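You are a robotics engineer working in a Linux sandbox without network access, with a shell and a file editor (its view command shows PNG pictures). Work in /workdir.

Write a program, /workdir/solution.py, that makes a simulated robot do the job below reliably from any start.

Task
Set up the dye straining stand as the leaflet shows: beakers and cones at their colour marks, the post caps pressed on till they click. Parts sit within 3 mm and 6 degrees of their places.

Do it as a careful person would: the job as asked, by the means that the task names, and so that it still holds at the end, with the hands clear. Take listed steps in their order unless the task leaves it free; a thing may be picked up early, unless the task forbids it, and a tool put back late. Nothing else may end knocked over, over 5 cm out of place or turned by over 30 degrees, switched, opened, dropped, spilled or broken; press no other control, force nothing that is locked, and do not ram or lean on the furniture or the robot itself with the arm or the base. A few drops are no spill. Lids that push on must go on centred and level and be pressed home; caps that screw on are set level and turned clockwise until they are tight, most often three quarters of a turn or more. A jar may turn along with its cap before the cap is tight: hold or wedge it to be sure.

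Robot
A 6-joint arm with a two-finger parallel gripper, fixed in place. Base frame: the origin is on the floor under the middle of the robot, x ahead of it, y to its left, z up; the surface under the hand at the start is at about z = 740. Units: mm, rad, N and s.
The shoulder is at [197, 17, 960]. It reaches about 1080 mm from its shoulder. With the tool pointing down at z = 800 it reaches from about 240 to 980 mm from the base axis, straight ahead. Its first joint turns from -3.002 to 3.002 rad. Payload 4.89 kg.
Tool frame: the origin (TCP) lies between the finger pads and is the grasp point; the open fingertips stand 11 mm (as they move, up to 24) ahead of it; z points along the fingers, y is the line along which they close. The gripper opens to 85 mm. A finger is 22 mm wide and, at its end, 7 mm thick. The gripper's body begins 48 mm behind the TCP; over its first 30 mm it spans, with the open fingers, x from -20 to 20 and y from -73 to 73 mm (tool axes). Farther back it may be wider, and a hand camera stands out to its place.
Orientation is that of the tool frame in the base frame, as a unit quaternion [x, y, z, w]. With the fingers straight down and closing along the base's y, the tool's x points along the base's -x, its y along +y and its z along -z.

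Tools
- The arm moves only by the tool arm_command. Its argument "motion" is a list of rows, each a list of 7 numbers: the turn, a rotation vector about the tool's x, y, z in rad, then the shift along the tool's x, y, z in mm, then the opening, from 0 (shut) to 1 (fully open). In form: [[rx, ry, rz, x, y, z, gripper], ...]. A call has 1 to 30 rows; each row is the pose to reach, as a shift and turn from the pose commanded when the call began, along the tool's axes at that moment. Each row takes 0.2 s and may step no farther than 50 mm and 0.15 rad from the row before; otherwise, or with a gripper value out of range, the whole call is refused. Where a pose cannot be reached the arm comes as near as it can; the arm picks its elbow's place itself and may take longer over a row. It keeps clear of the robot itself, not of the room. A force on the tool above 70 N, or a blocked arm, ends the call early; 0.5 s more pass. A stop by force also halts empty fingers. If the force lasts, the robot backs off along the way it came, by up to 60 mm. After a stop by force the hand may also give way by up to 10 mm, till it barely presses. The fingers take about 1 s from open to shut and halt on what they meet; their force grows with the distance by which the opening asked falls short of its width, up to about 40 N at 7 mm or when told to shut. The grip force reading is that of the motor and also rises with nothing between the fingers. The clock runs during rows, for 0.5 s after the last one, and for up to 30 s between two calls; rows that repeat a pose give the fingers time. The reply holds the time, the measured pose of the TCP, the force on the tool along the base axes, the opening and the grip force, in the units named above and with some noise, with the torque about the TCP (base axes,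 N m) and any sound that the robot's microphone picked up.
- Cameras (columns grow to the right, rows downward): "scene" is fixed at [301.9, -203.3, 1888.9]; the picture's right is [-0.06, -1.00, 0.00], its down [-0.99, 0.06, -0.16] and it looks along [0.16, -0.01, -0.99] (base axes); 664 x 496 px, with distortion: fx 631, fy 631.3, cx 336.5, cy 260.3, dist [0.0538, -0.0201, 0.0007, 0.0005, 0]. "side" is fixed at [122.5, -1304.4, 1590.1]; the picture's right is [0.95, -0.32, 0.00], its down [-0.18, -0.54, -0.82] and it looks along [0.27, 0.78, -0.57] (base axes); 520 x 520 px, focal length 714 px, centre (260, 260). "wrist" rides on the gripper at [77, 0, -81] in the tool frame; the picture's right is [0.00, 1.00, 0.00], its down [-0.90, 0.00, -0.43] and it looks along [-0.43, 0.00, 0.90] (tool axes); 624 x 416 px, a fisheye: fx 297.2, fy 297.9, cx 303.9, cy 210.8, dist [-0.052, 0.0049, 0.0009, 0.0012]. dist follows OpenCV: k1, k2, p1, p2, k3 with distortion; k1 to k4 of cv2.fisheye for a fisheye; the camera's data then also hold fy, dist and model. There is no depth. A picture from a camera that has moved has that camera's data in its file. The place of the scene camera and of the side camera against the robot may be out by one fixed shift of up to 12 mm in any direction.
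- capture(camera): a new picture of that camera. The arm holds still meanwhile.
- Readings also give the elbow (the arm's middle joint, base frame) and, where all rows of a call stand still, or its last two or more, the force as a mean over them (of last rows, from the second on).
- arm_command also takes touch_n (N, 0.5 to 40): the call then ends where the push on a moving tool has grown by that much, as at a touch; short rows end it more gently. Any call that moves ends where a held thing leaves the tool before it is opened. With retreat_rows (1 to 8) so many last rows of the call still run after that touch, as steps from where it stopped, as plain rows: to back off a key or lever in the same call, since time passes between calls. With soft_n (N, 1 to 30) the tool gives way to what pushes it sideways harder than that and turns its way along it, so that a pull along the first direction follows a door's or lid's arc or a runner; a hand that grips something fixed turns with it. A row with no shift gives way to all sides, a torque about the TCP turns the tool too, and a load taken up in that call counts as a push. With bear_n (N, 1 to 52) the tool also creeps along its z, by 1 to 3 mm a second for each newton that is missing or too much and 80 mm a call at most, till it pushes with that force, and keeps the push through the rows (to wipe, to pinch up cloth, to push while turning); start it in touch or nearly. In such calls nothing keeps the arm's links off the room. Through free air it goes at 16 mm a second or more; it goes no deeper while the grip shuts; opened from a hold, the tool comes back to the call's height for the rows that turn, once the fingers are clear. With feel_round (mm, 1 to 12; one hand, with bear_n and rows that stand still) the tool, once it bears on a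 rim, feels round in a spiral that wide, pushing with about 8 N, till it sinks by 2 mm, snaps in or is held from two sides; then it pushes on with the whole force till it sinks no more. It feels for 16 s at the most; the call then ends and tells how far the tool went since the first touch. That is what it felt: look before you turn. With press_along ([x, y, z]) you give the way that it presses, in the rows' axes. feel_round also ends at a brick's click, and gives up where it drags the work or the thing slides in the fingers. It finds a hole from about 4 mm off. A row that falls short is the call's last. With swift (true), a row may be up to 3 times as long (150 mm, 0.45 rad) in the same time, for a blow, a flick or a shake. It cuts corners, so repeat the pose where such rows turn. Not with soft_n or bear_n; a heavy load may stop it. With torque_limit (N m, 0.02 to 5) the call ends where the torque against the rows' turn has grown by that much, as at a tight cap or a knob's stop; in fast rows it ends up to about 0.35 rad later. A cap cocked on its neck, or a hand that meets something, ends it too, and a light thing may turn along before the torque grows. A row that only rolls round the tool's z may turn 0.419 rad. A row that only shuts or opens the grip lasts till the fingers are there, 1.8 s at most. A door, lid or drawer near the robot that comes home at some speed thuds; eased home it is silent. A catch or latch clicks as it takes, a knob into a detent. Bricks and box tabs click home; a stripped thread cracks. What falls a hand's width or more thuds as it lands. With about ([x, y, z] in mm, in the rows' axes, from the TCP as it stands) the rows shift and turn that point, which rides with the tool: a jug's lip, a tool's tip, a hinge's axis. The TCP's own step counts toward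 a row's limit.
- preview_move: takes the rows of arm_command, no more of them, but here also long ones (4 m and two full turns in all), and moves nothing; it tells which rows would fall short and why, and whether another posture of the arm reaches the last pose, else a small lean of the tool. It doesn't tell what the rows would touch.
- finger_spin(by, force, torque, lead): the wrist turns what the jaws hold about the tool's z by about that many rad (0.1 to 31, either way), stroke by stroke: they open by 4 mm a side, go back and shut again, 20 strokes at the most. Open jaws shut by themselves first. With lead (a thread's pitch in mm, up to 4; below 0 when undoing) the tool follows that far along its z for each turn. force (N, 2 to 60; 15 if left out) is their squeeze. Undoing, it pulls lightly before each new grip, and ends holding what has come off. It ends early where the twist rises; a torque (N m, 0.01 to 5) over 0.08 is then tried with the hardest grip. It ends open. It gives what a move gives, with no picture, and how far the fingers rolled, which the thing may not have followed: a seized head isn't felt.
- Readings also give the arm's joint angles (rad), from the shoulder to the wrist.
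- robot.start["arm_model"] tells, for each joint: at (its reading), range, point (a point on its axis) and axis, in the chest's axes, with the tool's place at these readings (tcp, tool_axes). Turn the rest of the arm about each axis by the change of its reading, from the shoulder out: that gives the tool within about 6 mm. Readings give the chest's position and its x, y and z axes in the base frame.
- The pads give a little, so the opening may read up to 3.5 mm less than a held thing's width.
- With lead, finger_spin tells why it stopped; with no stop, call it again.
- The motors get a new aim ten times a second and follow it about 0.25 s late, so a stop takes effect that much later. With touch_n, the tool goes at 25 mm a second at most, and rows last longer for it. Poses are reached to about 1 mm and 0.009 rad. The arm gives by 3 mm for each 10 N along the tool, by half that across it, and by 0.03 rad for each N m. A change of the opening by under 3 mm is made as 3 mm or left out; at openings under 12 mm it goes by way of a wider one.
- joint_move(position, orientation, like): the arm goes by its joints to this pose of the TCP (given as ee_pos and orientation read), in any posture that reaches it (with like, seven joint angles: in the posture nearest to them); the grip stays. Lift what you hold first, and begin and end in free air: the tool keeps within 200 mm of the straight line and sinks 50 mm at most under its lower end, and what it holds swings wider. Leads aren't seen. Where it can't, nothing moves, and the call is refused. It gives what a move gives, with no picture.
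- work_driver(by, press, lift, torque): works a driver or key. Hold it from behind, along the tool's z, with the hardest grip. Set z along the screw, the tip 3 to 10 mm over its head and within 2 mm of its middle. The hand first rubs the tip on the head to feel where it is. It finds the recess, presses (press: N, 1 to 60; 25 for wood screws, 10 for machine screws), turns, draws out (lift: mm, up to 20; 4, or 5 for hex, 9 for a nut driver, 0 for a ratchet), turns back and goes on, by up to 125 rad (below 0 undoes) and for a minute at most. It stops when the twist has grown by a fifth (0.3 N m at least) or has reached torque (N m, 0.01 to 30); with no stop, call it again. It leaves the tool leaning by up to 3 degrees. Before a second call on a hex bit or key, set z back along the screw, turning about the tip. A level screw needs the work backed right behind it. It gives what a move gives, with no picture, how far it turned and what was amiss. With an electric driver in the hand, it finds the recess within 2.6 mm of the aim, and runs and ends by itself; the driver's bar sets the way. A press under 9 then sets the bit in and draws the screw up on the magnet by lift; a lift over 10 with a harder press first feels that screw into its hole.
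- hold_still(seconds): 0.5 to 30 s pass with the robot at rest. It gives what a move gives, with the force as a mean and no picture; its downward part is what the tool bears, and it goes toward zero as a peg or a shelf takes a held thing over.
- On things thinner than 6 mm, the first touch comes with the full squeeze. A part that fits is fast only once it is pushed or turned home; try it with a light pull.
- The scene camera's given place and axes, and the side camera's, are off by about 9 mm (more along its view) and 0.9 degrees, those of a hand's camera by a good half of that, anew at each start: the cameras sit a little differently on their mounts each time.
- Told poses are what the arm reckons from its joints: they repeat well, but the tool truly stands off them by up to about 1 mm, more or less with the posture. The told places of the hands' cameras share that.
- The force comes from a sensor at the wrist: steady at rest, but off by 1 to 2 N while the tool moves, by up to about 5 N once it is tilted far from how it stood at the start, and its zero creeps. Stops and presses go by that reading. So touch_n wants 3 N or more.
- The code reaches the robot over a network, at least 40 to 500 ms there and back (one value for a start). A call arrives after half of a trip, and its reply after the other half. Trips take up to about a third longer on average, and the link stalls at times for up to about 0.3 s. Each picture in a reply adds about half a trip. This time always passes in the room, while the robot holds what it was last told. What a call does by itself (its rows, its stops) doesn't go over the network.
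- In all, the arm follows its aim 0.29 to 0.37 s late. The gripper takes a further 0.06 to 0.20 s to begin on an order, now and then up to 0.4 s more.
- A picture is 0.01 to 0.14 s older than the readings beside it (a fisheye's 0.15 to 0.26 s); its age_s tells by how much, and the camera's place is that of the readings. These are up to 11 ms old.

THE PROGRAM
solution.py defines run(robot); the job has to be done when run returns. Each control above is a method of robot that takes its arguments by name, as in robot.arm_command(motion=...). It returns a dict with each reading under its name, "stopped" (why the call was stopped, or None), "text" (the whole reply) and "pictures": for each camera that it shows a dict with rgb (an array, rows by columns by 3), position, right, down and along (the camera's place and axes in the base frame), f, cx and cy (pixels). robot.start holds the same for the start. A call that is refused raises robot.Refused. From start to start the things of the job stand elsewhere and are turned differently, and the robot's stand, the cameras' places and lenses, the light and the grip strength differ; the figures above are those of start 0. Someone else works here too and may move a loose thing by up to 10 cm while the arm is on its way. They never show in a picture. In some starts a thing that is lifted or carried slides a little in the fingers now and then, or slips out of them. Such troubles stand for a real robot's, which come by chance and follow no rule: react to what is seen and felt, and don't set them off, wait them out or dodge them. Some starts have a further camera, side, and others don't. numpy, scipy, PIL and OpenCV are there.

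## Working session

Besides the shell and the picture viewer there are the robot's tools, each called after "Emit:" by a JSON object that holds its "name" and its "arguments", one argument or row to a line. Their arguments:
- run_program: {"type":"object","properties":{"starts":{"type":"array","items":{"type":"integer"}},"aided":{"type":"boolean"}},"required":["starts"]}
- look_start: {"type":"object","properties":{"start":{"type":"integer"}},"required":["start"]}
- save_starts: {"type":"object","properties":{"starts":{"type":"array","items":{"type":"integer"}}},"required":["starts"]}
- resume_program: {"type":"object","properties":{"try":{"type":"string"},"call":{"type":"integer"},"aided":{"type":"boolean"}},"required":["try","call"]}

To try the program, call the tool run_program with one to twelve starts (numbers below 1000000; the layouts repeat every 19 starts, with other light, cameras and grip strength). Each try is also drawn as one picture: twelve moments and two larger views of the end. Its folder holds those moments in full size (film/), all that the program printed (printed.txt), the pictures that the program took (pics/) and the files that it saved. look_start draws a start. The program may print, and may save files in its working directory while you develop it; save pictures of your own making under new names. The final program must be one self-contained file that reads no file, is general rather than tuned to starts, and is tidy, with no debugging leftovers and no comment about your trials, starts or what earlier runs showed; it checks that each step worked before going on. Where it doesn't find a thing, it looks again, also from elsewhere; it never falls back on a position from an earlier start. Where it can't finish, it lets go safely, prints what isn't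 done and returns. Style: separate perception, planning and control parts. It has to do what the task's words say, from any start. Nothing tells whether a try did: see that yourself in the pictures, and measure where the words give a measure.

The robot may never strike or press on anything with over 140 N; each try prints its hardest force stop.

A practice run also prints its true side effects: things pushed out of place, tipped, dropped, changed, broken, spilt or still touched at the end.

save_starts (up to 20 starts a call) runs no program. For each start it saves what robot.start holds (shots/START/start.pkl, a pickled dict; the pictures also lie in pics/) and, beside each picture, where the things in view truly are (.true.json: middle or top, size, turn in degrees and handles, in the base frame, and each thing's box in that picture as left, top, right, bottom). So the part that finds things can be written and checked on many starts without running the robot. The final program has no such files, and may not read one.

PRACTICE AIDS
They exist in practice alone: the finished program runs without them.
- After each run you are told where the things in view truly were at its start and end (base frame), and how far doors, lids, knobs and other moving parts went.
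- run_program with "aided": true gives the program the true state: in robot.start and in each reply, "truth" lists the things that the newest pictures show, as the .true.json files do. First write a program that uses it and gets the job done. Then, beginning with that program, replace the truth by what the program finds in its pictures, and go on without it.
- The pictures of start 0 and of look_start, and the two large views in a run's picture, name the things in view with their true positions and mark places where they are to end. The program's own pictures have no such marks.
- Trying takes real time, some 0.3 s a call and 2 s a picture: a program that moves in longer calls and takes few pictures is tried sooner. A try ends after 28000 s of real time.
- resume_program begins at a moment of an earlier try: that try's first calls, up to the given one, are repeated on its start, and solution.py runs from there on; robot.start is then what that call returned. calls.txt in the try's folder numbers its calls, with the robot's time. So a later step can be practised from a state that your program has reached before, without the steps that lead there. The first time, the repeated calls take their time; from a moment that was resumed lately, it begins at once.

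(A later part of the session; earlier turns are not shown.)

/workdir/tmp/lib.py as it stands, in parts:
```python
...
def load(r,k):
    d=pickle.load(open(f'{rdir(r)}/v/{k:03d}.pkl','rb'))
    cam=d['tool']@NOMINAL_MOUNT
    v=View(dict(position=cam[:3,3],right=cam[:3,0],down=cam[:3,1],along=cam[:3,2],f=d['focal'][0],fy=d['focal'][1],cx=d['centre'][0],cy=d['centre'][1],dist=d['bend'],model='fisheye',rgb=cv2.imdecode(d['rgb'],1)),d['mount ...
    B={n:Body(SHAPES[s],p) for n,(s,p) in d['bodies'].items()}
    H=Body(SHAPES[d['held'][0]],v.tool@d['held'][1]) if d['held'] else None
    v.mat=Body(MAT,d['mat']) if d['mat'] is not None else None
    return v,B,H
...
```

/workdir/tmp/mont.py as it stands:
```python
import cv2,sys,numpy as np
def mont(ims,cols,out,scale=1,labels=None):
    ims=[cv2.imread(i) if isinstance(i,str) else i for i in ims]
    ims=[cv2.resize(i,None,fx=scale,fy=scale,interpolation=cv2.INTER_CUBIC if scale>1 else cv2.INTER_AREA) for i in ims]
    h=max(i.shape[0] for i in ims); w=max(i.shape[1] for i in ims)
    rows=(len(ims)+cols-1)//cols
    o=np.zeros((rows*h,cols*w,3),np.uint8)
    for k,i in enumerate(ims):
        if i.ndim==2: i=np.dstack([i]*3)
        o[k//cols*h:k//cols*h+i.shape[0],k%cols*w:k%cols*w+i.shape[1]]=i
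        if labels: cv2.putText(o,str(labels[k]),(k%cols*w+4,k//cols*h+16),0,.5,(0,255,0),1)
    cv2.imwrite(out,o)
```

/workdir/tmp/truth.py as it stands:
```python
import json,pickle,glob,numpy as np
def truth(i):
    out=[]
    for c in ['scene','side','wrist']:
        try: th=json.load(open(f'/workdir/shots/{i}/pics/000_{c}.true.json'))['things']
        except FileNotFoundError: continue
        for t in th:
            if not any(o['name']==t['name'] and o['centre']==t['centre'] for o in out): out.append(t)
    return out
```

```bash
cd /workdir && grep -n "STEP\|SETBACK" runs/012_start33/dev.txt; awk '/STEP second post/{c++} c==1' runs/012_start33/dev.txt | cut -c1-220 | head -70; cat tmp/crop.py tmp/lib.py
```

```text
12:STEP well plate t=41 real=236 call=21
37:STEP first post t=113 real=322 call=56
62:STEP second post t=148 real=376 call=74
104:SETBACK the second post does not sit in its place
105:STEP second post t=194 real=491 call=102
114:SETBACK no post was found that the hand can take
115:STEP second post t=229 real=562 call=110
143:SETBACK no post was found that the hand can take
144:STEP second post t=335 real=741 call=137
155:SETBACK no post was found that the hand can take
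STEP second post t=148 real=376 call=74
  plan loose post 1 final (481.0 139.6 748.5 | yaw 1.6 tilt 0.0) lean 0/0 yaw 2/-89 open 36
   look 21 t=152 aim-view [-0.52  0.44 -0.3 ] 0.10
  locate loose post 1 True (481.2 139.7 748.5 | yaw 1.5 tilt 0.0) moved [ 0.18  0.09 -0.03] sup 0.79
   send 18 {'touch_n': 4} ok short [-0.63  0.63 -0.5 ] F [0.  0.5 0. ] op 36.5 
   look 22 t=161 aim-view [-0.58 -0.03 -0.63] 0.21
    held sup 0.76 n 98 d [0.42 0.06 0.  ] rot [-0.06 -0.    0.  ] FRESH
    TRUE square post in tool [ 0.79 -0.72 33.06] err [-0.37  0.78  0.42] tilt 0 est 0.1
  grasped op 22.1 of 22 gf 20.9
   look 23 t=168 aim-view [ 0.49 -0.29  0.38] 0.23
    held sup 0.66 n 129 d [-1.58  0.57 12.56] rot [-0.91  1.89  0.19] 
    TRUE square post in tool [-1.72  0.3  55.18] err [ 0.57  0.33 -9.14] tilt 5 est 2.0
    stand True [-0.05 -0.14  0.02] 0.03
   look 24 t=171 aim-view [-0.6   0.55 -2.12] 0.23
    held sup 0.65 n 129 d [ 0.08 -0.08  0.  ] rot [ 0.02  0.   -0.02] 
    TRUE square post in tool [-1.28  0.99 55.25] err [ 0.2  -0.44 -9.22] tilt 3 est 0.1
    stand True [ 0.06 -0.22 -0.01] 0.01
   look 25 t=173 aim-view [-0.54  0.3  -1.98] 0.44
    held sup 0.63 n 129 d [-0.01 -0.02  0.  ] rot [ 0.02  0.   -0.01] 
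    TRUE square post in tool [-0.97  0.06 55.12] err [-0.11  0.47 -9.08] tilt 3 est 0.2
    stand True [-0.    0.08  0.02] 0.01
   look 26 t=175 aim-view [-0.34  0.69 -1.87] 0.41
    held sup 0.61 n 129 d [ 0.57 -0.08  0.  ] rot [ 0.04  0.   -0.01] 
    TRUE square post in tool [-0.39  0.06 55.02] err [-0.13  0.39 -8.99] tilt 3 est 0.4
    stand True [-0.01 -0.05  0.01] 0.01
   look 27 t=177 aim-view [-0.25  0.24 -1.58] 0.28
    held sup 0.62 n 130 d [0.12 0.1  0.  ] rot [-0.09  0.    0.03] 
    TRUE square post in tool [-1.36  0.33 54.8 ] err [ 0.96  0.23 -8.76] tilt 4 est 0.3
    stand True [-0.03  0.1  -0.04] 0.01
   send 15 {'touch_n': 5} ok short [ 0.16  1.21 -1.51] F [ 1.  -3.7 19.1] op 22.1 
    misfit [ 1.33 -1.49  0.3 ]
    misfit [ 1.33 -1.49  0.3 ]
   send 6 {} NOT short [ 1.71 -1.22  7.06] F [ 0.1  0.6 -0.1] op 36.0 
   look 28 t=190 aim-view [-0.59 -0.08  0.3 ] 0.15
    stand True [ 0.07  0.25 -0.13] 0.02
    misfit [1.36 0.18 2.97]
   look 29 t=192 aim-view [ 0.27 -0.39  0.18] 0.14
    stand True [-0.05 -0.14  0.01] 0.01
    misfit [ 4.88 -4.28  1.93]
   look 30 t=194 aim-view [-1.2   0.95 -0.31] 0.14
    stand True [ 0.07 -0.02  0.11] 0.00
    misfit [ 2.71 -2.09  7.04]
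SETBACK the second post does not sit in its place
from lib import *
# crop.py run ks zoom half [raw]: crops round the TCP (or named body)
r=sys.argv[1]; ks=[int(k) for k in sys.argv[2].split(',')]; z=float(sys.argv[3]); h=int(sys.argv[4]); opt=sys.argv[5:] 
ims=[];labs=[]
for k in ks:
    v,B,H=load(r,k); bs=list(B.values())+([H] if H else [])
    c=H.middle if H else apply(v.tool,70*Z)
    for o in opt:
        if o in B: c=B[o].middle
    if 'fit' in opt and H:
        H=fit_held(H,v,list(B.values())).body; bs[-1]=H
    for raw in ([0,1] if 'both' in opt else [int('raw' in opt)]):
        im=draw(v,[] if raw else bs,bs,z,(c,h))
        if 'gamma' in opt: im=(255*(im/255.)**.55).astype(np.uint8)
        ims.append(im); labs.append(k)
mont(ims,min(len(ims),max(1,int(1700/(2*h*z)))),'/workdir/tmp/a.png',1,labs)
import sys,pickle,time,glob
sys.path.insert(0,'/workdir/tmp')
src=''.join(open(f).read() for f in sorted(glob.glob('/workdir/src/*.py')))
open('/workdir/tmp/sol.py','w').write(src)
from sol import *
import sol
from mont import mont
from truth import truth
np.set_printoptions(precision=2,suppress=True,linewidth=170)
def draw(view,bodies,others=(),zoom=1,crop=None,reach=2):
    im=cv2.resize(view.rgb[:,:,::-1],None,fx=zoom,fy=zoom,interpolation=cv2.INTER_CUBIC)
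    for b in bodies:
        t=Trace(b,view,[o for o in others if o is not b])
        if len(t.place)<4: continue
        place,across,scale,off,w=t.match(b.pose,reach)
        for p,o,ww in zip(view.project(place),off,w):
            good=ww/(1+o**4)>.4
            cv2.circle(im,tuple(np.round(((p+.5)*zoom-.5)*8).astype(int)),5,(0,255,0) if good else (0,0,255),-1,cv2.LINE_AA,3)
    if crop is not None:
        c=view.project(crop[0])*zoom; r=int(crop[1]*zoom)
        im=cv2.getRectSubPix(im,(2*r,2*r),tuple(map(float,c)))
    return im
SHAPES={s.name:s for s in [RACK,make_base([CUES[c] for c in COLOURS]),POST,PLATE,BRIDGE,SIEVE,CAP,PESTLE,*BEAKERS.values(),*CONES.values()]}
def rdir(r): return sorted(glob.glob(f'/workdir/runs/*{r}'))[-1]
def load(r,k):
    d=pickle.load(open(f'{rdir(r)}/v/{k:03d}.pkl','rb'))
    cam=d['tool']@NOMINAL_MOUNT
    v=View(dict(position=cam[:3,3],right=cam[:3,0],down=cam[:3,1],along=cam[:3,2],f=d['focal'][0],fy=d['focal'][1],cx=d['centre'][0],cy=d['centre'][1],dist=d['bend'],model='fisheye',rgb=cv2.imdecode(d['rgb'],1)),d['mount'],d['opening'])
    B={n:Body(SHAPES[s],p) for n,(s,p) in d['bodies'].items()}
    H=Body(SHAPES[d['held'][0]],v.tool@d['held'][1]) if d['held'] else None
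    v.mat=Body(MAT,d['mat']) if d['mat'] is not None else None
    return v,B,H
def scene_of(v,B):
    sc=Scene(B['base']); sc.bodies=dict(B); sc.mat=v.mat
    steps={s.name:s for st in leaflet(COLOURS) for s in st}
    sc.seated={n:steps[n] for n in B if n in steps}
    return sc
def state(r,call):
    d=pickle.load(open(f'{rdir(r)}/state{call}.pkl','rb'))
    B={n:Body(SHAPES[s],p) for n,(s,p) in d['bodies'].items()}
    sc=Scene(B['base']); sc.bodies=B; sc.mat=Body(MAT,d['mat']); sc.level=d['level']; sc.table=sc.level-MAT_HEIGHT
    steps={s.name:s for st in leaflet(COLOURS) for s in st}
    sc.seated={n:steps[n] for n in d['seated']}
    kin=Kinematics(d['model'])
    return sc,Planner(kin,sc,lambda a,b:True),steps,d
def P(at): return '(%.1f %.1f %.1f | yaw %.1f tilt %.1f)'%(*at[:3,3],heading(at[:3,0]),angle(at[:3,2],Z))
```

```bash
cd /workdir && sed -n 104,160p runs/012_start33/dev.txt | cut -c1-220; cd tmp && python3 crop.py 012_start33 22,23,27,28,29,30 2.5 110 raw
```

```text
SETBACK the second post does not sit in its place
STEP second post t=194 real=491 call=102
  plan loose post 0 final (443.6 -371.4 752.0 | yaw -81.6 tilt 0.9) lean 1/0 yaw -82/-89 open 36
   look 31 t=197 aim-view [ 0.5  -0.02  0.47] 0.20
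  locate loose post 0 True (441.1 -353.3 789.5 | yaw 104.7 tilt 99.7) moved [ -0.1 -47.5 -40.8] sup 0.73
   look 32 t=205 aim-view [-0.15 -0.08 -0.02] 0.14
   look 33 t=208 aim-view [ 0.36  0.22 -0.43] 0.04
  locate loose post 0 False (441.1 -353.3 789.5 | yaw 104.7 tilt 99.7) moved [0. 0. 0.] sup 0.47
   look 34 t=229 aim-view [-0.19 -0.86  0.47] 0.41
  locate loose post 0 True (443.5 -473.3 770.6 | yaw 43.5 tilt 80.0) moved [ 0.72 12.01  3.94] sup 0.56
SETBACK no post was found that the hand can take
STEP second post t=229 real=562 call=110
  plan loose post 0 REGRIP (443.5 -473.3 770.6 | yaw 43.5 tilt 80.0) lean 45/36 yaw 79/-0 open 36
   look 35 t=261 aim-view [-0.58  0.4   0.46] 0.42
  locate loose post 0 True (442.1 -470.9 767.3 | yaw 105.5 tilt 76.8) moved [-2.16  1.71  0.4 ] sup 0.60
  plan loose post 0 REGRIP (442.1 -470.9 767.3 | yaw 105.5 tilt 76.8) lean 41/36 yaw 95/-0 open 36
   look 36 t=272 aim-view [-0.73 -0.41 -0.02] 0.15
  locate loose post 0 True (445.6 -470.4 766.4 | yaw 73.9 tilt 75.7) moved [2.78 0.14 0.34] sup 0.63
   send 15 {'touch_n': 4} ok short [ 0.03  0.26 -0.47] F [0.4 0.9 1.2] op 36.5 
   look 37 t=282 aim-view [ 0.14  0.31 -0.36] 0.45
    held sup 0.81 n 85 d [-1.16  0.19  1.25] rot [-0.27 -3.84  0.19] FRESH
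    TRUE square post in tool [21.49  0.88 52.93] err [-11.48  -0.69 -22.14] tilt 106 est 72.3
  grasped op 22.1 of 22 gf 19.9
   look 38 t=293 aim-view [ 0.34  1.1  -2.29] 0.36
    held sup 0.77 n 87 d [-1.47 -0.1   2.57] rot [-0.05  1.08 -0.01] 
    TRUE square post in tool [20.6  -0.7  52.22] err [-12.07   0.79 -18.85] tilt 178 est 1.0
   send 3 {} NOT short [ 0.11  0.14 -8.  ] F [-0.8 -0.8 18. ] op 22.1 
   send 21 {'touch_n': 3} ok short [0.21 0.24 0.4 ] F [-0.8 -0.7 17.9] op 22.1 
   send 8 {} NOT short [-0.71 -0.21  7.46] F [-1.3 -1.  -1.9] op 36.0 
  plan loose post 0 final (482.4 119.4 744.2 | yaw -0.1 tilt 0.5) lean 0/0 yaw -0/-89 open 36
   look 39 t=308 aim-view [-0.35 -0.21 -0.21] 0.15
  locate loose post 0 True (429.5 -84.3 769.2 | yaw -0.4 tilt 2.0) moved [ -51.08 -205.81   25.01] sup 0.53
  plan loose post 0 final (429.5 -84.3 769.2 | yaw -90.4 tilt 2.0) lean 2/0 yaw -90/-89 open 36
   look 40 t=321 aim-view [-0.04  0.27 -0.24] 0.17
  REVIEW moved loose post 0 [-201.98 -104.13  -80.26]
  locate loose post 0 True (220.7 -123.8 745.9 | yaw -147.8 tilt 81.6) moved [-0.12  0.78 -0.21] sup 0.59
   look 41 t=331 aim-view [ 0.04 -0.26  1.01] 0.16
   look 42 t=335 aim-view [ 0.15  0.32 -0.65] 0.32
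  locate loose post 0 True (413.7 -117.6 791.3 | yaw 17.9 tilt 1.3) moved [184.77  70.52 102.58] sup 0.58
SETBACK no post was found that the hand can take
STEP second post t=335 real=741 call=137
  plan loose post 0 final (413.7 -117.6 791.3 | yaw 17.9 tilt 1.3) lean 1/0 yaw 18/-89 open 36
   look 43 t=357 aim-view [-0.68 -0.12 -0.37] 0.15
  locate loose post 0 True (431.8 -114.1 774.5 | yaw 11.8 tilt 3.5) moved [ 14.8    3.04 -16.88] sup 0.69
   look 44 t=376 aim-view [ 0.43 -0.07  0.07] 0.46
   look 45 t=380 aim-view [-0.02  0.2  -0.55] 0.43
  locate loose post 0 False (431.8 -114.1 774.5 | yaw 11.8 tilt 3.5) moved [0. 0. 0.] sup 0.06
   look 46 t=402 aim-view [-0.27 -0.81  1.  ] 0.41
  locate loose post 0 False (431.8 -114.1 774.5 | yaw 11.8 tilt 3.5) moved [0. 0. 0.] sup 0.06
   look 47 t=431 aim-view [0.06 0.58 0.27] 0.35
  locate loose post 0 True (434.7 -114.3 754.7 | yaw 0.9 tilt 0.8) moved [  7.34   2.04 -19.68] sup 0.65
SETBACK no post was found that the hand can take
TRUTH [('stand base', [749.0, 782.0]), ('well plate', [771.0, 783.0]), ('bridge', [749.0, 761.0]), ('square post', [749.0, 883.0]), ('square post', [755.0, 889.0]), ('yellow beaker', [749.0, 807.0]), ('yellow filter cone
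END real=906 12:28:30
```

View /workdir/tmp/a.png

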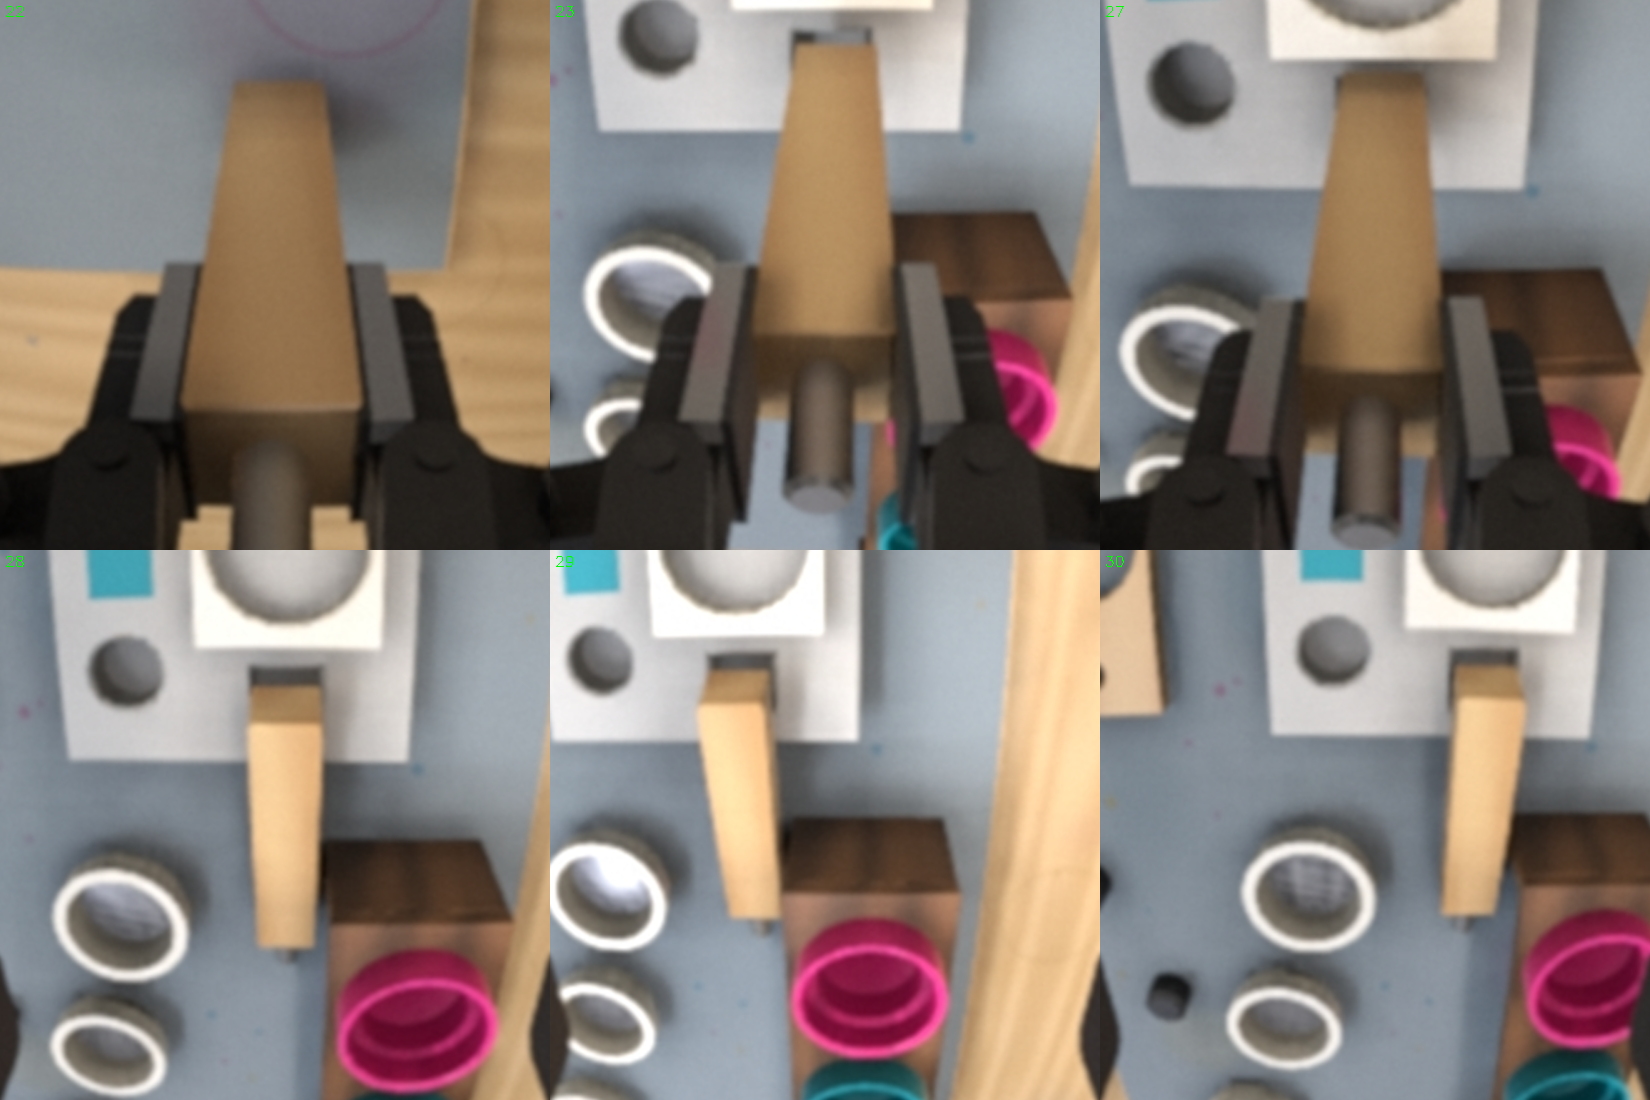

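```bash
cd /workdir && for s in 15 17 20 22 26 31; do echo "=== $s"; grep -B4 -A5 "SETBACK" runs/012_start$s/dev.txt | grep -v "stand True\|seated " | cut -c1-250; done
```

```text
=== 15
   send 12 {'touch_n': 5} NOT short [ -0.68  -1.06 -13.72] F [ 0.9  2.  -0.2] op 58.1 stopped in row 6: TOUCH
    misfit [ 1.19 10.71  0.38]
    misfit [ 1.19 10.71  0.38]
SETBACK the well plate would not go into its place
   look 22 t=157 aim-view [ 3.18  1.9  -0.56] 0.48
    held sup 0.58 n 395 d [ 0.05 -0.04 -0.  ] rot [-0.01 -0.    0.03] 
    TRUE well plate in tool [-0.9   0.77 15.1 ] err [ 1.36 -0.82 -0.63] tilt 1 est 0.4
   send 13 {'touch_n': 3} NOT short [-0.18  0.35 -7.24] F [0.6 0.8 0.8] op 58.1 stopped in row 7: TOUCH
STEP well plate t=166 real=408 call=79
--
    held sup 0.62 n 68 d [0.59 0.22 0.  ] rot [-0.02 -0.   -0.  ] FRESH
    TRUE mesh sieve in tool [ 8.33 95.6  16.49] err [ -7.74 -95.38   1.33] tilt 0 est 0.3
  grasped op 21.6 of 22 gf 30.2
   send 18 {} NOT short [110.37 146.48  22.25] F [ 0.1 -1.1  0.2] op 13.5 heard: thud stopped in row 7: the held thing left the tool; the commanded pose is now the measured one
SETBACK the cap slipped out of the fingers
STEP second cap t=496 real=984 call=255
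  plan loose cap 0 final (336.4 -464.1 911.3 | yaw -75.0 tilt 0.1) lean 0/0 yaw -75/-135 open 36
   look 66 t=498 aim-view [ 0.61 -0.33  0.39] 0.11
  REVIEW moved loose cap 0 [ -19.66   65.59 -160.9 ]
  locate loose cap 0 True (323.6 -392.7 759.4 | yaw -56.6 tilt 90.0) moved [ 0.01 -0.01  0.  ] sup 0.91
--
STEP pestle t=798 real=1479 call=408
   look 105 t=804 aim-view [ 1.51 -0.25 -0.5 ] 0.40
   look 106 t=808 aim-view [-0.16  0.27 -0.67] 0.27
  locate loose pestle 0 True (593.4 29.8 752.0 | yaw 166.7 tilt 84.1) moved [-1.91  1.3   5.44] sup 0.97
SETBACK no pestle was found that the hand can take
STEP pestle t=808 real=1490 call=412
  plan loose pestle 0 REGRIP (593.4 29.8 752.0 | yaw -11.5 tilt 84.1) lean 42/42 yaw -12/15 open 32
   look 107 t=815 aim-view [ 0.72 -0.55  0.54] 0.51
  locate loose pestle 0 True (591.2 30.3 752.0 | yaw 166.5 tilt 84.2) moved [-2.22  0.7   0.03] sup 0.65
   send 15 {'touch_n': 4} ok short [-0.49 -0.45  0.05] F [ 1.7  1.7 -1.5] op 32.1 
=== 17
    held sup 0.70 n 209 d [-0.07  0.21  0.  ] rot [ 0.    0.   -0.03] FRESH
    TRUE bridge in tool [-0.35 -0.51 15.28] err [0.29 0.71 0.61] tilt 0 est 0.3
  grasped op 58.0 of 58 gf 37.7
   send 5 {} NOT short [-0.2  0.1  7.8] F [-0.1 -0.6 -0.1] op 50.0 stopped in row 5: the held thing left the tool; the commanded pose is now the measured one
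SETBACK the bridge slipped out of the fingers
STEP bridge t=313 real=607 call=142
  plan loose bridge 0 final (395.9 -289.8 800.6 | yaw -90.1 tilt 0.2) lean 0/0 yaw -90/-90 open 72
   look 44 t=316 aim-view [0.22 0.19 0.14] 0.16
  REVIEW moved loose bridge 0 [  0.41   0.77 -52.45]
  locate loose bridge 0 True (396.3 -289.0 748.1 | yaw 89.9 tilt 0.0) moved [ 0. -0.  0.] sup 0.91
=== 20
    held sup 0.88 n 102 d [ 0.07  0.15 -0.  ] rot [-0.02 -0.    0.  ] FRESH
    TRUE mesh sieve in tool [-0.22  1.23 20.8 ] err [ 0.29 -1.08  0.49] tilt 0 est 0.2
  grasped op 55.6 of 56.2 gf 37.8
   send 12 {} NOT short [ 18.08 143.29  11.73] F [-0.5  0.2  0. ] op 48.4 heard: thud stopped in row 8: the held thing left the tool; the commanded pose is now the measured one
SETBACK the sieve slipped out of the fingers
STEP sieve for the teal cone t=588 real=1095 call=284
  plan loose sieve 1 final (429.8 -384.4 927.4 | yaw -60.0 tilt 0.4) lean 0/0 yaw -60/-60 open 70
   look 79 t=590 aim-view [ 0.32 -0.31 -0.01] 0.25
  REVIEW moved loose sieve 1 [ -11.31  -87.05 -179.13]
  locate loose sieve 1 True (418.5 -471.5 748.3 | yaw -0.0 tilt 0.0) moved [0. 0. 0.] sup 0.96
=== 22
    held sup 0.78 n 67 d [-0.29 -0.1  -0.  ] rot [-0.03  0.   -0.  ] FRESH
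    TRUE teal beaker in tool [ 0.57  0.99 25.26] err [-0.86 -1.09  1.37] tilt 0 est 0.4
  grasped op 47.6 of 48 gf 27.3
   send 5 {} NOT short [ 0.  -0.4  4.6] F [-0.5  0.2 -0.5] op 40.8 stopped in row 5: the held thing left the tool; the commanded pose is now the measured one
SETBACK the teal beaker slipped out of the fingers
STEP teal beaker t=276 real=574 call=136
  plan loose teal beaker 0 final (395.4 -5.8 803.0 | yaw -30.0 tilt 0.4) lean 0/0 yaw -30/-60 open 62
   look 40 t=279 aim-view [ 0.17 -0.49  0.15] 0.22
  REVIEW moved loose teal beaker 0 [ -0.46  -0.37 -54.92]
  locate loose teal beaker 0 True (394.8 -6.4 748.1 | yaw 0.0 tilt 0.0) moved [-0. -0. -0.] sup 0.72
=== 26
    held sup 0.62 n 67 d [-0.21 -0.3   0.  ] rot [-0.05 -0.    0.  ] FRESH
    TRUE post cap in tool [ 0.13 -0.62 18.  ] err [-0.34  0.32  0.32] tilt 0 est 0.1
  grasped op 21.6 of 22 gf 21.8
   send 17 {} NOT short [187.96 407.97  24.25] F [-0.4  0.9 -0.5] op 13.7 stopped in row 4: the held thing left the tool; the commanded pose is now the measured one
SETBACK the cap slipped out of the fingers
STEP second cap t=300 real=661 call=175
  plan loose cap 0 final (361.8 -575.2 909.4 | yaw -75.0 tilt 0.4) lean 0/0 yaw -75/-45 open 36
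   look 53 t=302 aim-view [-0.48  0.07 -0.69] 0.35
  REVIEW moved loose cap 0 [ -46.12   -4.69 -169.33]
  locate loose cap 0 True (315.7 -579.9 758.0 | yaw -180.0 tilt 180.0) moved [0.01 0.01 0.  ] sup 0.82
=== 31
    held sup 0.73 n 216 d [0.39 0.22 0.01] rot [ 0.11  0.   -0.18] FRESH
    TRUE bridge in tool [-0.22  1.16 14.15] err [ 0.61 -0.94  1.4 ] tilt 0 est 0.1
  grasped op 58.0 of 58 gf 38.8
   send 5 {} NOT short [ 0.  -0.3  0. ] F [ 0.2  0.  -0.3] op 48.4 stopped in row 5: the held thing left the tool; the commanded pose is now the measured one
SETBACK the bridge slipped out of the fingers
STEP bridge t=284 real=564 call=140
  plan loose bridge 0 final (444.9 -389.1 807.6 | yaw -89.9 tilt 0.4) lean 0/0 yaw -90/-90 open 72
   look 43 t=286 aim-view [ 0.13 -0.5   0.28] 0.22
  REVIEW moved loose bridge 0 [ -5.35  -0.17 -60.19]
  locate loose bridge 0 True (439.6 -389.2 747.4 | yaw 91.6 tilt 0.0) moved [0. 0. 0.] sup 0.95
--
    held sup 0.61 n 70 d [0.45 0.3  0.  ] rot [ 0.06 -0.   -0.  ] FRESH
    TRUE post cap in tool [ 0.33  0.66 16.22] err [ 0.12 -0.36  1.4 ] tilt 0 est 0.1
  grasped op 21.6 of 22 gf 31.1
   send 15 {} NOT short [ 68.33 135.05  22.46] F [ 0.2 -0.1 -0.4] op 12.8 heard: thud stopped in row 10: the held thing left the tool; the commanded pose is now the measured one
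SETBACK the cap slipped out of the fingers
STEP second cap t=335 real=652 call=168
  plan loose cap 1 final (528.8 -396.3 909.6 | yaw -60.0 tilt 0.1) lean 0/0 yaw -60/-90 open 36
   look 51 t=337 aim-view [-0.58 -0.39  0.42] 0.23
  REVIEW moved loose cap 1 [ -26.21  -57.47 -162.14]
  locate loose cap 1 True (502.6 -453.8 747.5 | yaw -0.1 tilt 0.0) moved [-0.  0. -0.] sup 0.82
--
    held sup 0.82 n 105 d [1.06 0.21 0.  ] rot [0.05 0.   0.  ] FRESH
    TRUE mesh sieve in tool [-0.6   0.99 19.65] err [ 1.66 -0.78  1.25] tilt 0 est 0.2
  grasped op 55.5 of 56.2 gf 30.3
   send 12 {} NOT short [ 35.35 161.95  14.7 ] F [0.6 0.  0.3] op 48.4 heard: thud stopped in row 7: the held thing left the tool; the commanded pose is now the measured one
SETBACK the sieve slipped out of the fingers
STEP sieve for the teal cone t=584 real=1120 call=292
  plan loose sieve 1 final (562.6 -551.7 923.9 | yaw -60.0 tilt 0.2) lean 0/0 yaw -60/-45 open 70
   look 84 t=586 aim-view [0.03 0.19 0.03] 0.24
  REVIEW moved loose sieve 1 [ -16.45  -83.81 -176.39]
  locate loose sieve 1 True (546.2 -635.5 747.5 | yaw -0.0 tilt 0.0) moved [-0.  0. -0.] sup 0.96
  plan loose sieve 1 final (546.2 -635.5 747.5 | yaw -30.0 tilt 0.0) lean 0/0 yaw -30/-45 open 70
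   look 85 t=590 aim-view [ 0.37 -0.69  0.08] 0.12
  locate loose sieve 1 True (546.9 -634.9 747.5 | yaw -0.0 tilt 0.0) moved [0.75 0.56 0.02] sup 0.95
   send 12 {'touch_n': 4} ok short [ 0.22 -0.23  0.1 ] F [0.7 0.2 0.7] op 70.4 
SETBACK the fingers did not close on the sieve
STEP sieve for the pink cone t=600 real=1138 call=301
  plan loose sieve 1 final (546.9 -634.9 747.5 | yaw 0.0 tilt 0.0) lean 0/0 yaw 0/-45 open 70
   look 86 t=604 aim-view [ 0.25  0.34 -0.24] 0.05
  REVIEW moved loose sieve 1 [-74.86   7.86   0.01]
  locate loose sieve 1 True (472.0 -627.1 747.5 | yaw -0.0 tilt 0.0) moved [-0. -0.  0.] sup 0.96
```

```bash
cd /workdir/tmp && cat inhand.py; python3 inhand.py 012 2>&1 | tail -40
```

```text
import re,glob,sys,collections,numpy as np
np.set_printoptions(precision=2,suppress=True,linewidth=170)
num=lambda s:np.array(s.split(),float)
st=collections.defaultdict(list)
for f in sorted(glob.glob(f'/workdir/runs/{sys.argv[1]}_*/dev.txt')):
    run=f.split('/')[-2]; prev=None
    for l in open(f):
        if l.startswith('STEP'): step=l[5:l.index(' t=')]
        m=re.match(r'\s+look (\d+)',l)
        if m: look=m[1]
        m=re.match(r'\s+held sup (\S+) n (\d+) d \[(.*?)\] rot \[(.*?)\] ?(FRESH)?',l)
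        if m:
            h=(float(m[1]),num(m[3]),num(m[4]),bool(m[5])); hl=l
            if not h[3] and (abs(h[1]).max()>1.5 or abs(h[2]).max()>2 or h[0]<.45) and 'est' in sys.argv: print('EST',run,step,look,' '.join(l.split()))
        m=re.match(r'\s+TRUE (.*?) in tool \[(.*?)\] err \[(.*?)\] tilt (\S+) est (\S+)',l)
        if m:
            p,e=num(m[2]),num(m[3])
            if np.linalg.norm(e)>30: prev=None; continue
            st[m[1].split()[-1]].append([*e,h[0]])
            if prev is not None and not h[3] and (np.abs(p-prev[0]).max()>1.9 or abs(float(m[4])-prev[1])>2 and abs(float(m[4])-float(m[5]))>2):
                print('SLID',run,step,look,'true d',p-prev[0],'tilt',m[4],'| est d',h[1],h[2],'sup',h[0],'err',e,'tilt est',m[5])
            elif np.abs(e).max()>1.9 or abs(float(m[4])-float(m[5]))>2: print('ERR',run,step,look,e,m[4],m[5],h[0])
            prev=(p,float(m[4]))
for k,v in st.items(): print(k,len(v),'mean',np.mean(v,0),'sd',np.std(v,0))
ERR 012_start27 teal cone 73 [ 2.31 -0.64  0.32] 0 0.3 0.65
ERR 012_start27 teal cone 75 [2.53 0.35 0.47] 0 0.5 0.61
ERR 012_start27 sieve for the pink cone 83 [1.53 0.74 1.96] 0 0.1 0.87
ERR 012_start27 sieve for the teal cone 90 [2.04 0.23 0.06] 0 0.3 0.55
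ERR 012_start27 pestle 95 [0.63 1.56 1.93] 1 0.4 0.62
ERR 012_start28 well plate 14 [ 0.39 -0.79  2.01] 0 0.3 0.77
ERR 012_start28 second cap 52 [-1.53 -0.25  0.11] 180 171.9 0.43
SLID 012_start28 second cap 53 true d [-0.72  1.24  0.21] tilt 98 | est d [-0.39  0.11 -0.  ] [0.02 0.   0.02] sup 0.78 err [-1.19 -1.37 -0.09] tilt est 90.1
ERR 012_start30 second cap 52 [ 1.94 -1.2  -0.67] 180 168.9 0.5
SLID 012_start30 second cap 53 true d [-0.55  0.28  0.7 ] tilt 79 | est d [-0.17 -0.06  0.  ] [-0.03 -0.   -0.02] sup 0.67 err [ 2.31 -1.54 -1.36] tilt est 90.1
ERR 012_start30 pestle 95 [2.19 0.4  0.62] 0 0.1 0.74
ERR 012_start31 well plate 14 [ 1.48 -1.54  1.94] 0 0.6 0.66
ERR 012_start31 yellow beaker 29 [ 0.84 -0.39  1.93] 0 0.4 0.77
ERR 012_start31 pink beaker 34 [ 1.96 -0.4   0.61] 1 0.6 0.75
SLID 012_start31 teal beaker 38 true d [-1.42  2.13 -0.13] tilt 1 | est d [-0.06  0.02 -0.  ] [-0.1   0.    0.02] sup 0.83 err [ 1.22 -0.65  1.9 ] tilt est 0.2
ERR 012_start31 teal beaker 39 [ 1.45 -0.67  2.3 ] 1 0.3 0.77
ERR 012_start31 bridge 45 [ 1.06 -0.79  2.03] 0 0.3 0.85
ERR 012_start31 bridge 46 [ 0.08 -1.15  2.02] 1 0.4 0.63
ERR 012_start31 bridge 47 [ 0.43 -0.36  2.37] 1 0.5 0.79
ERR 012_start31 yellow cone 63 [ 2.07 -1.25 -0.37] 0 0.1 0.62
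ERR 012_start31 yellow cone 64 [ 2.01 -0.7  -0.45] 0 0.0 0.59
ERR 012_start31 yellow cone 65 [ 2.24 -0.49 -0.38] 1 0.5 0.62
ERR 012_start31 teal cone 74 [ 1.93 -0.19  0.76] 0 0.2 0.57
ERR 012_start31 teal cone 75 [ 1.99 -0.43  0.17] 0 0.4 0.58
ERR 012_start31 sieve for the yellow cone 78 [0.68 1.45 2.29] 0 0.1 0.93
SLID 012_start33 second post 23 true d [-2.51  1.02 22.12] tilt 5 | est d [-1.58  0.57 12.56] [-0.91  1.89  0.19] sup 0.66 err [ 0.57  0.33 -9.14] tilt est 2.0
ERR 012_start33 second post 24 [ 0.2  -0.44 -9.22] 3 0.1 0.65
ERR 012_start33 second post 25 [-0.11  0.47 -9.08] 3 0.2 0.63
ERR 012_start33 second post 26 [-0.13  0.39 -8.99] 3 0.4 0.61
ERR 012_start33 second post 27 [ 0.96  0.23 -8.76] 4 0.3 0.62
ERR 012_start33 second post 37 [-11.48  -0.69 -22.14] 106 72.3 0.81
SLID 012_start33 second post 38 true d [-0.89 -1.58 -0.71] tilt 178 | est d [-1.47 -0.1   2.57] [-0.05  1.08 -0.01] sup 0.77 err [-12.07   0.79 -18.85] tilt est 1.0
plate 53 mean [ 0.56 -0.23  0.43  0.7 ] sd [0.79 0.8  0.8  0.11]
post 83 mean [-0.57 -0.04 -0.3   0.75] sd [1.94 0.68 4.   0.05]
beaker 100 mean [ 0.27 -0.17  0.8   0.85] sd [1.06 0.66 1.31 0.07]
bridge 35 mean [ 0.17 -0.12  0.93  0.68] sd [0.72 0.8  0.66 0.11]
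cap 51 mean [-0.22 -0.02  0.5   0.65] sd [1.13 0.89 0.9  0.11]
cone 99 mean [ 0.36 -0.23 -0.03  0.59] sd [1.   0.75 0.61 0.04]
sieve 101 mean [-0.16 -0.17  0.57  0.81] sd [0.99 0.67 0.61 0.08]
pestle 36 mean [ 0.71 -0.1   0.39  0.74] sd [0.96 0.74 1.61 0.07]
```

```bash
cd /workdir && sed -n 1,100p runs/012_start15/dev.txt | cut -c1-200 | grep -v misfit; cd tmp; python3 - <<'E'
import pickle,glob
last=None
for f in sorted(glob.glob('/workdir/runs/012_start15/v/*.pkl')):
    d=pickle.load(open(f,'rb'))
    for t in d['truth'] or []:
        if t['name']=='pestle':
            c=(tuple(round(x) for x in t['centre']),t['tilt'])
            if last is None or abs(c[0][0]-last[0][0])+abs(c[0][1]-last[0][1])>4: print(f[-7:],c)
            last=c
E
```

```text
   look 1 t=4 aim-view [ 0.62 -0.33  0.43] 0.04
   look 2 t=8 aim-view [ 0.01  0.89 -0.27] 0.27
   look 3 t=12 aim-view [-0.1  -0.38 -0.09] 0.26
   look 4 t=17 aim-view [0.65 0.23 0.18] 0.08
   look 5 t=24 aim-view [ 0.09  0.19 -0.02] 0.17
   look 6 t=31 aim-view [ 0.62 -0.25  0.61] 0.31
   look 7 t=34 aim-view [-0.15 -0.06  0.87] 0.17
   look 8 t=38 aim-view [-0.77 -0.05  0.36] 0.17
   look 9 t=41 aim-view [-1.    0.03  0.09] 0.31
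   look 10 t=44 aim-view [ 0.04 -0.13 -0.71] 0.20
  parts missing [] mat True []
STEP well plate t=44 real=215 call=21
  plan loose well plate 0 final (282.1 150.9 748.5 | yaw -99.0 tilt 0.0) lean 6/6 yaw -99/-90 open 72
   look 11 t=82 aim-view [ 0.55 -0.1   0.02] 0.29
  locate loose well plate 0 True (282.7 151.5 748.5 | yaw 80.9 tilt 0.0) moved [ 0.58  0.57 -0.02] sup 0.90
   send 12 {'touch_n': 4} ok short [-0.37  0.47 -0.  ] F [0.2 0.9 0.1] op 72.4 
   look 12 t=91 aim-view [-0.18  0.66 -0.53] 0.21
    held sup 0.84 n 343 d [0.77 0.31 0.01] rot [ 0.1 -0.   0.1] FRESH
    TRUE well plate in tool [ 0.32  1.04 15.83] err [ 0.44 -0.74  0.  ] tilt 0 est 0.1
  grasped op 58.1 of 58 gf 30.6
   look 13 t=98 aim-view [ 0.16  2.24 -3.25] 0.58
    held sup 0.74 n 389 d [ 0.21 -0.02 -0.71] rot [-0.31 10.89 -0.04] 
    TRUE well plate in tool [-0.04  1.28 15.4 ] err [ 1.01 -0.99 -0.29] tilt 11 est 11.3
    stand True [-0.   -0.08 -0.48] 0.07
   look 14 t=101 aim-view [ 1.47 -1.65  3.09] 0.72
    held sup 0.56 n 395 d [-0.6  -0.31 -0.63] rot [-0.16  7.09 -0.11] 
    TRUE well plate in tool [-0.31  0.84 15.46] err [ 0.67 -0.86 -0.98] tilt 6 est 6.7
    stand True [ 0.17 -0.29  0.04] 0.08
   look 15 t=104 aim-view [-0.08 -0.4   0.36] 0.16
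    held sup 0.57 n 395 d [-0.01  0.02 -0.  ] rot [-0.08 -0.    0.  ] 
    TRUE well plate in tool [-0.59  0.63 14.59] err [ 0.95 -0.63 -0.11] tilt 1 est 0.1
    stand True [-0.17 -0.07 -0.2 ] 0.05
   send 12 {'touch_n': 5} NOT short [  0.04   0.03 -14.24] F [ 0.1  2.1 -0.2] op 58.1 stopped in row 4: TOUCH
   look 16 t=111 aim-view [-0.21  0.33 -0.7 ] 0.33
    held sup 0.57 n 395 d [ 0.01  0.01 -0.  ] rot [-0.03 -0.    0.  ] 
    TRUE well plate in tool [-0.47  0.81 15.45] err [ 0.83 -0.81 -0.97] tilt 1 est 0.5
    stand True [-0.03  0.1  -0.13] 0.02
   send 12 {'touch_n': 5} NOT short [ -0.05  -0.47 -13.52] F [ 0.6  2.4 -0.2] op 58.1 stopped in row 5: TOUCH
   look 17 t=118 aim-view [-0.11  0.66 -0.49] 0.31
    held sup 0.57 n 395 d [ 0.01  0.   -0.  ] rot [-0.02 -0.    0.01] 
    TRUE well plate in tool [-0.31  0.96 15.05] err [ 0.68 -0.95 -0.58] tilt 1 est 0.5
    stand True [-0.   -0.05 -0.03] 0.02
   send 12 {'touch_n': 5} NOT short [ -0.12  -0.69 -15.02] F [0.6 2.6 0.1] op 58.1 stopped in row 4: TOUCH
   look 18 t=124 aim-view [-0.18  0.74 -0.21] 0.37
    held sup 0.57 n 395 d [ 0.01 -0.01 -0.  ] rot [-0.03 -0.    0.01] 
    TRUE well plate in tool [-0.45  0.83 14.72] err [ 0.83 -0.83 -0.24] tilt 0 est 0.4
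    stand True [ 0.   -0.12 -0.04] 0.01
   send 12 {'touch_n': 5} NOT short [-0.26 -0.38 -7.65] F [0.7 1.3 0.2] op 58.1 stopped in row 10: TOUCH
   send 6 {'bear_n': 9, 'soft_n': 2} ok short [0.2 0.  0.4] F [0.  2.  9.2] op 58.1 
   look 19 t=134 aim-view [ 0.46  0.25 -0.09] 0.17
    held sup 0.57 n 395 d [ 0.01 -0.03 -0.  ] rot [ 0.01 -0.    0.01] 
    TRUE well plate in tool [-0.2   1.22 14.79] err [ 0.59 -1.25 -0.32] tilt 1 est 0.5
   look 20 t=137 aim-view [ 0.53 -0.36  0.62] 0.53
    held sup 0.55 n 395 d [ 0.01  0.01 -0.  ] rot [-0.03 -0.    0.01] 
    TRUE well plate in tool [-0.39  0.59 14.83] err [ 0.8  -0.6  -0.36] tilt 0 est 0.6
    stand True [0.02 0.18 0.14] 0.01
   send 12 {'touch_n': 5} NOT short [ -0.07  -0.1  -14.24] F [ 0.   1.3 -0.4] op 58.1 stopped in row 4: TOUCH
   look 21 t=144 aim-view [-0.29  0.62 -0.53] 0.20
    held sup 0.57 n 395 d [ 0.    0.01 -0.  ] rot [-0.01 -0.   -0.  ] 
    TRUE well plate in tool [-0.29  0.67 15.18] err [ 0.7  -0.68 -0.71] tilt 1 est 0.2
    stand True [0.02 0.01 0.01] 0.02
   send 12 {'touch_n': 5} NOT short [ -0.68  -1.06 -13.72] F [ 0.9  2.  -0.2] op 58.1 stopped in row 6: TOUCH
SETBACK the well plate would not go into its place
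   look 22 t=157 aim-view [ 3.18  1.9  -0.56] 0.48
    held sup 0.58 n 395 d [ 0.05 -0.04 -0.  ] rot [-0.01 -0.    0.03] 
    TRUE well plate in tool [-0.9   0.77 15.1 ] err [ 1.36 -0.82 -0.63] tilt 1 est 0.4
   send 13 {'touch_n': 3} NOT short [-0.18  0.35 -7.24] F [0.6 0.8 0.8] op 58.1 stopped in row 7: TOUCH
STEP well plate t=166 real=408 call=79
  plan loose well plate 0 final (283.0 151.2 751.7 | yaw -98.8 tilt 0.3) lean 6/6 yaw -99/-90 open 72
   look 23 t=170 aim-view [-0.55  0.46 -0.51] 0.57
  locate loose well plate 0 True (283.2 150.8 748.5 | yaw -99.1 tilt 0.0) moved [ 0.22 -0.39 -3.22] sup 0.90
   send 12 {'touch_n': 4} ok short [-0.65 -0.13  0.17] F [ 0.1  0.5 -0.1] op 72.1 
   look 24 t=180 aim-view [-0.25 -0.26 -0.23] 0.36
    held sup 0.78 n 338 d [-0.13  0.31  0.01] rot [-0.08  0.01  0.07] FRESH
    TRUE well plate in tool [-0.85  0.75 15.67] err [ 0.73 -0.44  0.05] tilt 0 est 0.3
  grasped op 58.1 of 58 gf 30.5
   look 25 t=187 aim-view [-0.91 -0.7   0.41] 0.26
    held sup 0.64 n 329 d [ 0.15 -0.06  0.01] rot [-0.05  0.01  0.04] 
    TRUE well plate in tool [-0.41  0.33 15.82] err [ 0.43 -0.07 -0.09] tilt 0 est 0.1
    stand True [ 0.17 -0.06  0.24] 0.02
   look 26 t=190 aim-view [ 0.12 -0.09  0.48] 0.20
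    held sup 0.69 n 337 d [-0.08  0.01  0.01] rot [-0.05  0.01  0.01] 
    TRUE well plate in tool [-0.6   1.2  15.38] err [ 0.54 -0.94  0.36] tilt 0 est 0.4
    stand True [0.2  0.23 0.15] 0.02
   send 12 {'touch_n': 5} NOT short [  0.02  -0.38 -12.06] F [ 0.5  1.  -0.1] op 58.1 stopped in row 7: TOUCH
   send 6 {'bear_n': 9, 'soft_n': 2} NOT short [-0.1 -0.2  8.5] F [-0.8  1.   1.3] op 58.1 
   look 27 t=200 aim-view [-0.09  0.09 -0.27] 0.04
001.pkl ((523, -136, 795), 0)
014.pkl ((549, 39, 756), 84)
109.pkl ((494, 167, 827), 12)
110.pkl ((500, 170, 795), 0)
112.pkl ((397, -308, 863), 1)
```

```bash
cd /workdir/tmp && cat stats.py; python3 stats.py 012 2>&1 | cut -c1-260 | tail -50
```

```text
import re,glob,sys,collections,numpy as np
np.set_printoptions(precision=2,suppress=True,linewidth=170)
num=lambda s:np.array(s.split(),float)
touch=collections.defaultdict(list); ver=collections.defaultdict(list); op=collections.defaultdict(list); fresh=collections.defaultdict(list)
for f in sorted(sum([glob.glob(f'/workdir/runs/{r}_*/dev.txt') for r in sys.argv[1].split(',')],[])):
    prev=''; first=False
    for l in open(f):
        if l.startswith('STEP'):
            step=l[5:l.index(' t=')]; kind='sieve' if 'sieve' in step else step.split()[-1]; first=True; v1=True
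        m=re.match(r'\s+misfit \[(.*?)\]',l)
        if m and "'touch_n': 5" in prev and first: touch[kind].append(num(m[1])); first=False
        if m and ('stand' in prev or 'look' in prev) and v1: ver[kind].append(num(m[1])); v1=False
        m=re.match(r'\s+grasped op (\S+) of (\S+)',l)
        if m: op[kind].append(float(m[1])-float(m[2]))
        m=re.match(r'\s+held sup (\S+) n \d+ d \[(.*?)\].*FRESH',l)
        if m: fresh[kind].append([float(m[1]),num(m[2])[0]])
        prev=l
for k in touch:
    t=np.array(touch[k]); v=np.array(ver[k]); fr=np.array(fresh[k])
    print('%-7s n%3d touch z'%(k,len(t)),np.percentile(t[:,1],[0,10,50,90,100]),'verify xy',np.percentile(v[:,0],[50,100]),'z',np.percentile(v[:,1],[0,50,100]),'ang',np.percentile(v[:,2],[50,100]),'op',np.percentile(op[k],[0,50,100]),'fresh',np.percentile(fr[:,0],[0,50]),np.percentile(fr[:,1],[0,50,100]))
plate   n 13 touch z [-0.6  -0.43  0.26  9.56 11.24] verify xy [0.27 0.6 ] z [-0.76 -0.64 -0.14] ang [0.29 0.54] op [-0.1  0.   0.1] fresh [0.57 0.8 ] [-0.29  0.22  0.77]
post    n 24 touch z [-1.49 -0.61  0.41 13.04 13.49] verify xy [0.58 3.18] z [-0.39  0.52  1.64] ang [0.73 3.58] op [-0.1  0.   0.1] fresh [0.68 0.75] [-1.16 -0.16  0.73]
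beaker  n 33 touch z [-3.82 -0.47  0.34  1.03  1.35] verify xy [0.42 1.12] z [-0.18  0.3   0.98] ang [0.37 0.93] op [-0.9 -0.4  0.1] fresh [0.73 0.9 ] [-0.41  0.3   1.22]
bridge  n 11 touch z [-0.36 -0.26  0.05  0.92  1.04] verify xy [0.4  0.78] z [-0.54 -0.2   0.09] ang [0.27 0.57] op [0.  0.  0.1] fresh [0.59 0.77] [-0.44  0.27  0.67]
cap     n 22 touch z [0.89 1.23 1.8  2.2  3.49] verify xy [0.39 1.01] z [-0.63  0.91  2.38] ang [0.17 0.56] op [-0.7 -0.4  0. ] fresh [0.43 0.61] [-0.85  0.16  3.15]
cone    n 33 touch z [0.01 0.2  0.81 1.26 1.6 ] verify xy [0.68 1.77] z [-0.22  0.23  0.61] ang [0.39 0.65] op [-3.8 -3.  -2.2] fresh [0.52 0.59] [-0.33  0.26  0.77]
sieve   n 33 touch z [-0.53  0.13  0.36  0.74  1.78] verify xy [0.39 1.19] z [-0.02  0.4   0.69] ang [0.21 0.49] op [-1.4 -0.6 -0.2] fresh [0.62 0.86] [-0.66  0.05  1.06]
pestle  n 11 touch z [-0.81 -0.79 -0.39  0.02 12.45] verify xy [0.5 1.6] z [-0.66 -0.2   1.41] ang [0.6  2.47] op [-0.5  -0.15  0.1 ] fresh [0.47 0.8 ] [-2.26  0.14  0.63]
```

```bash
cd /workdir/tmp && python3 crop.py 012_start15 13,15,26 1.3 210 both
```

```text
(no output)
```

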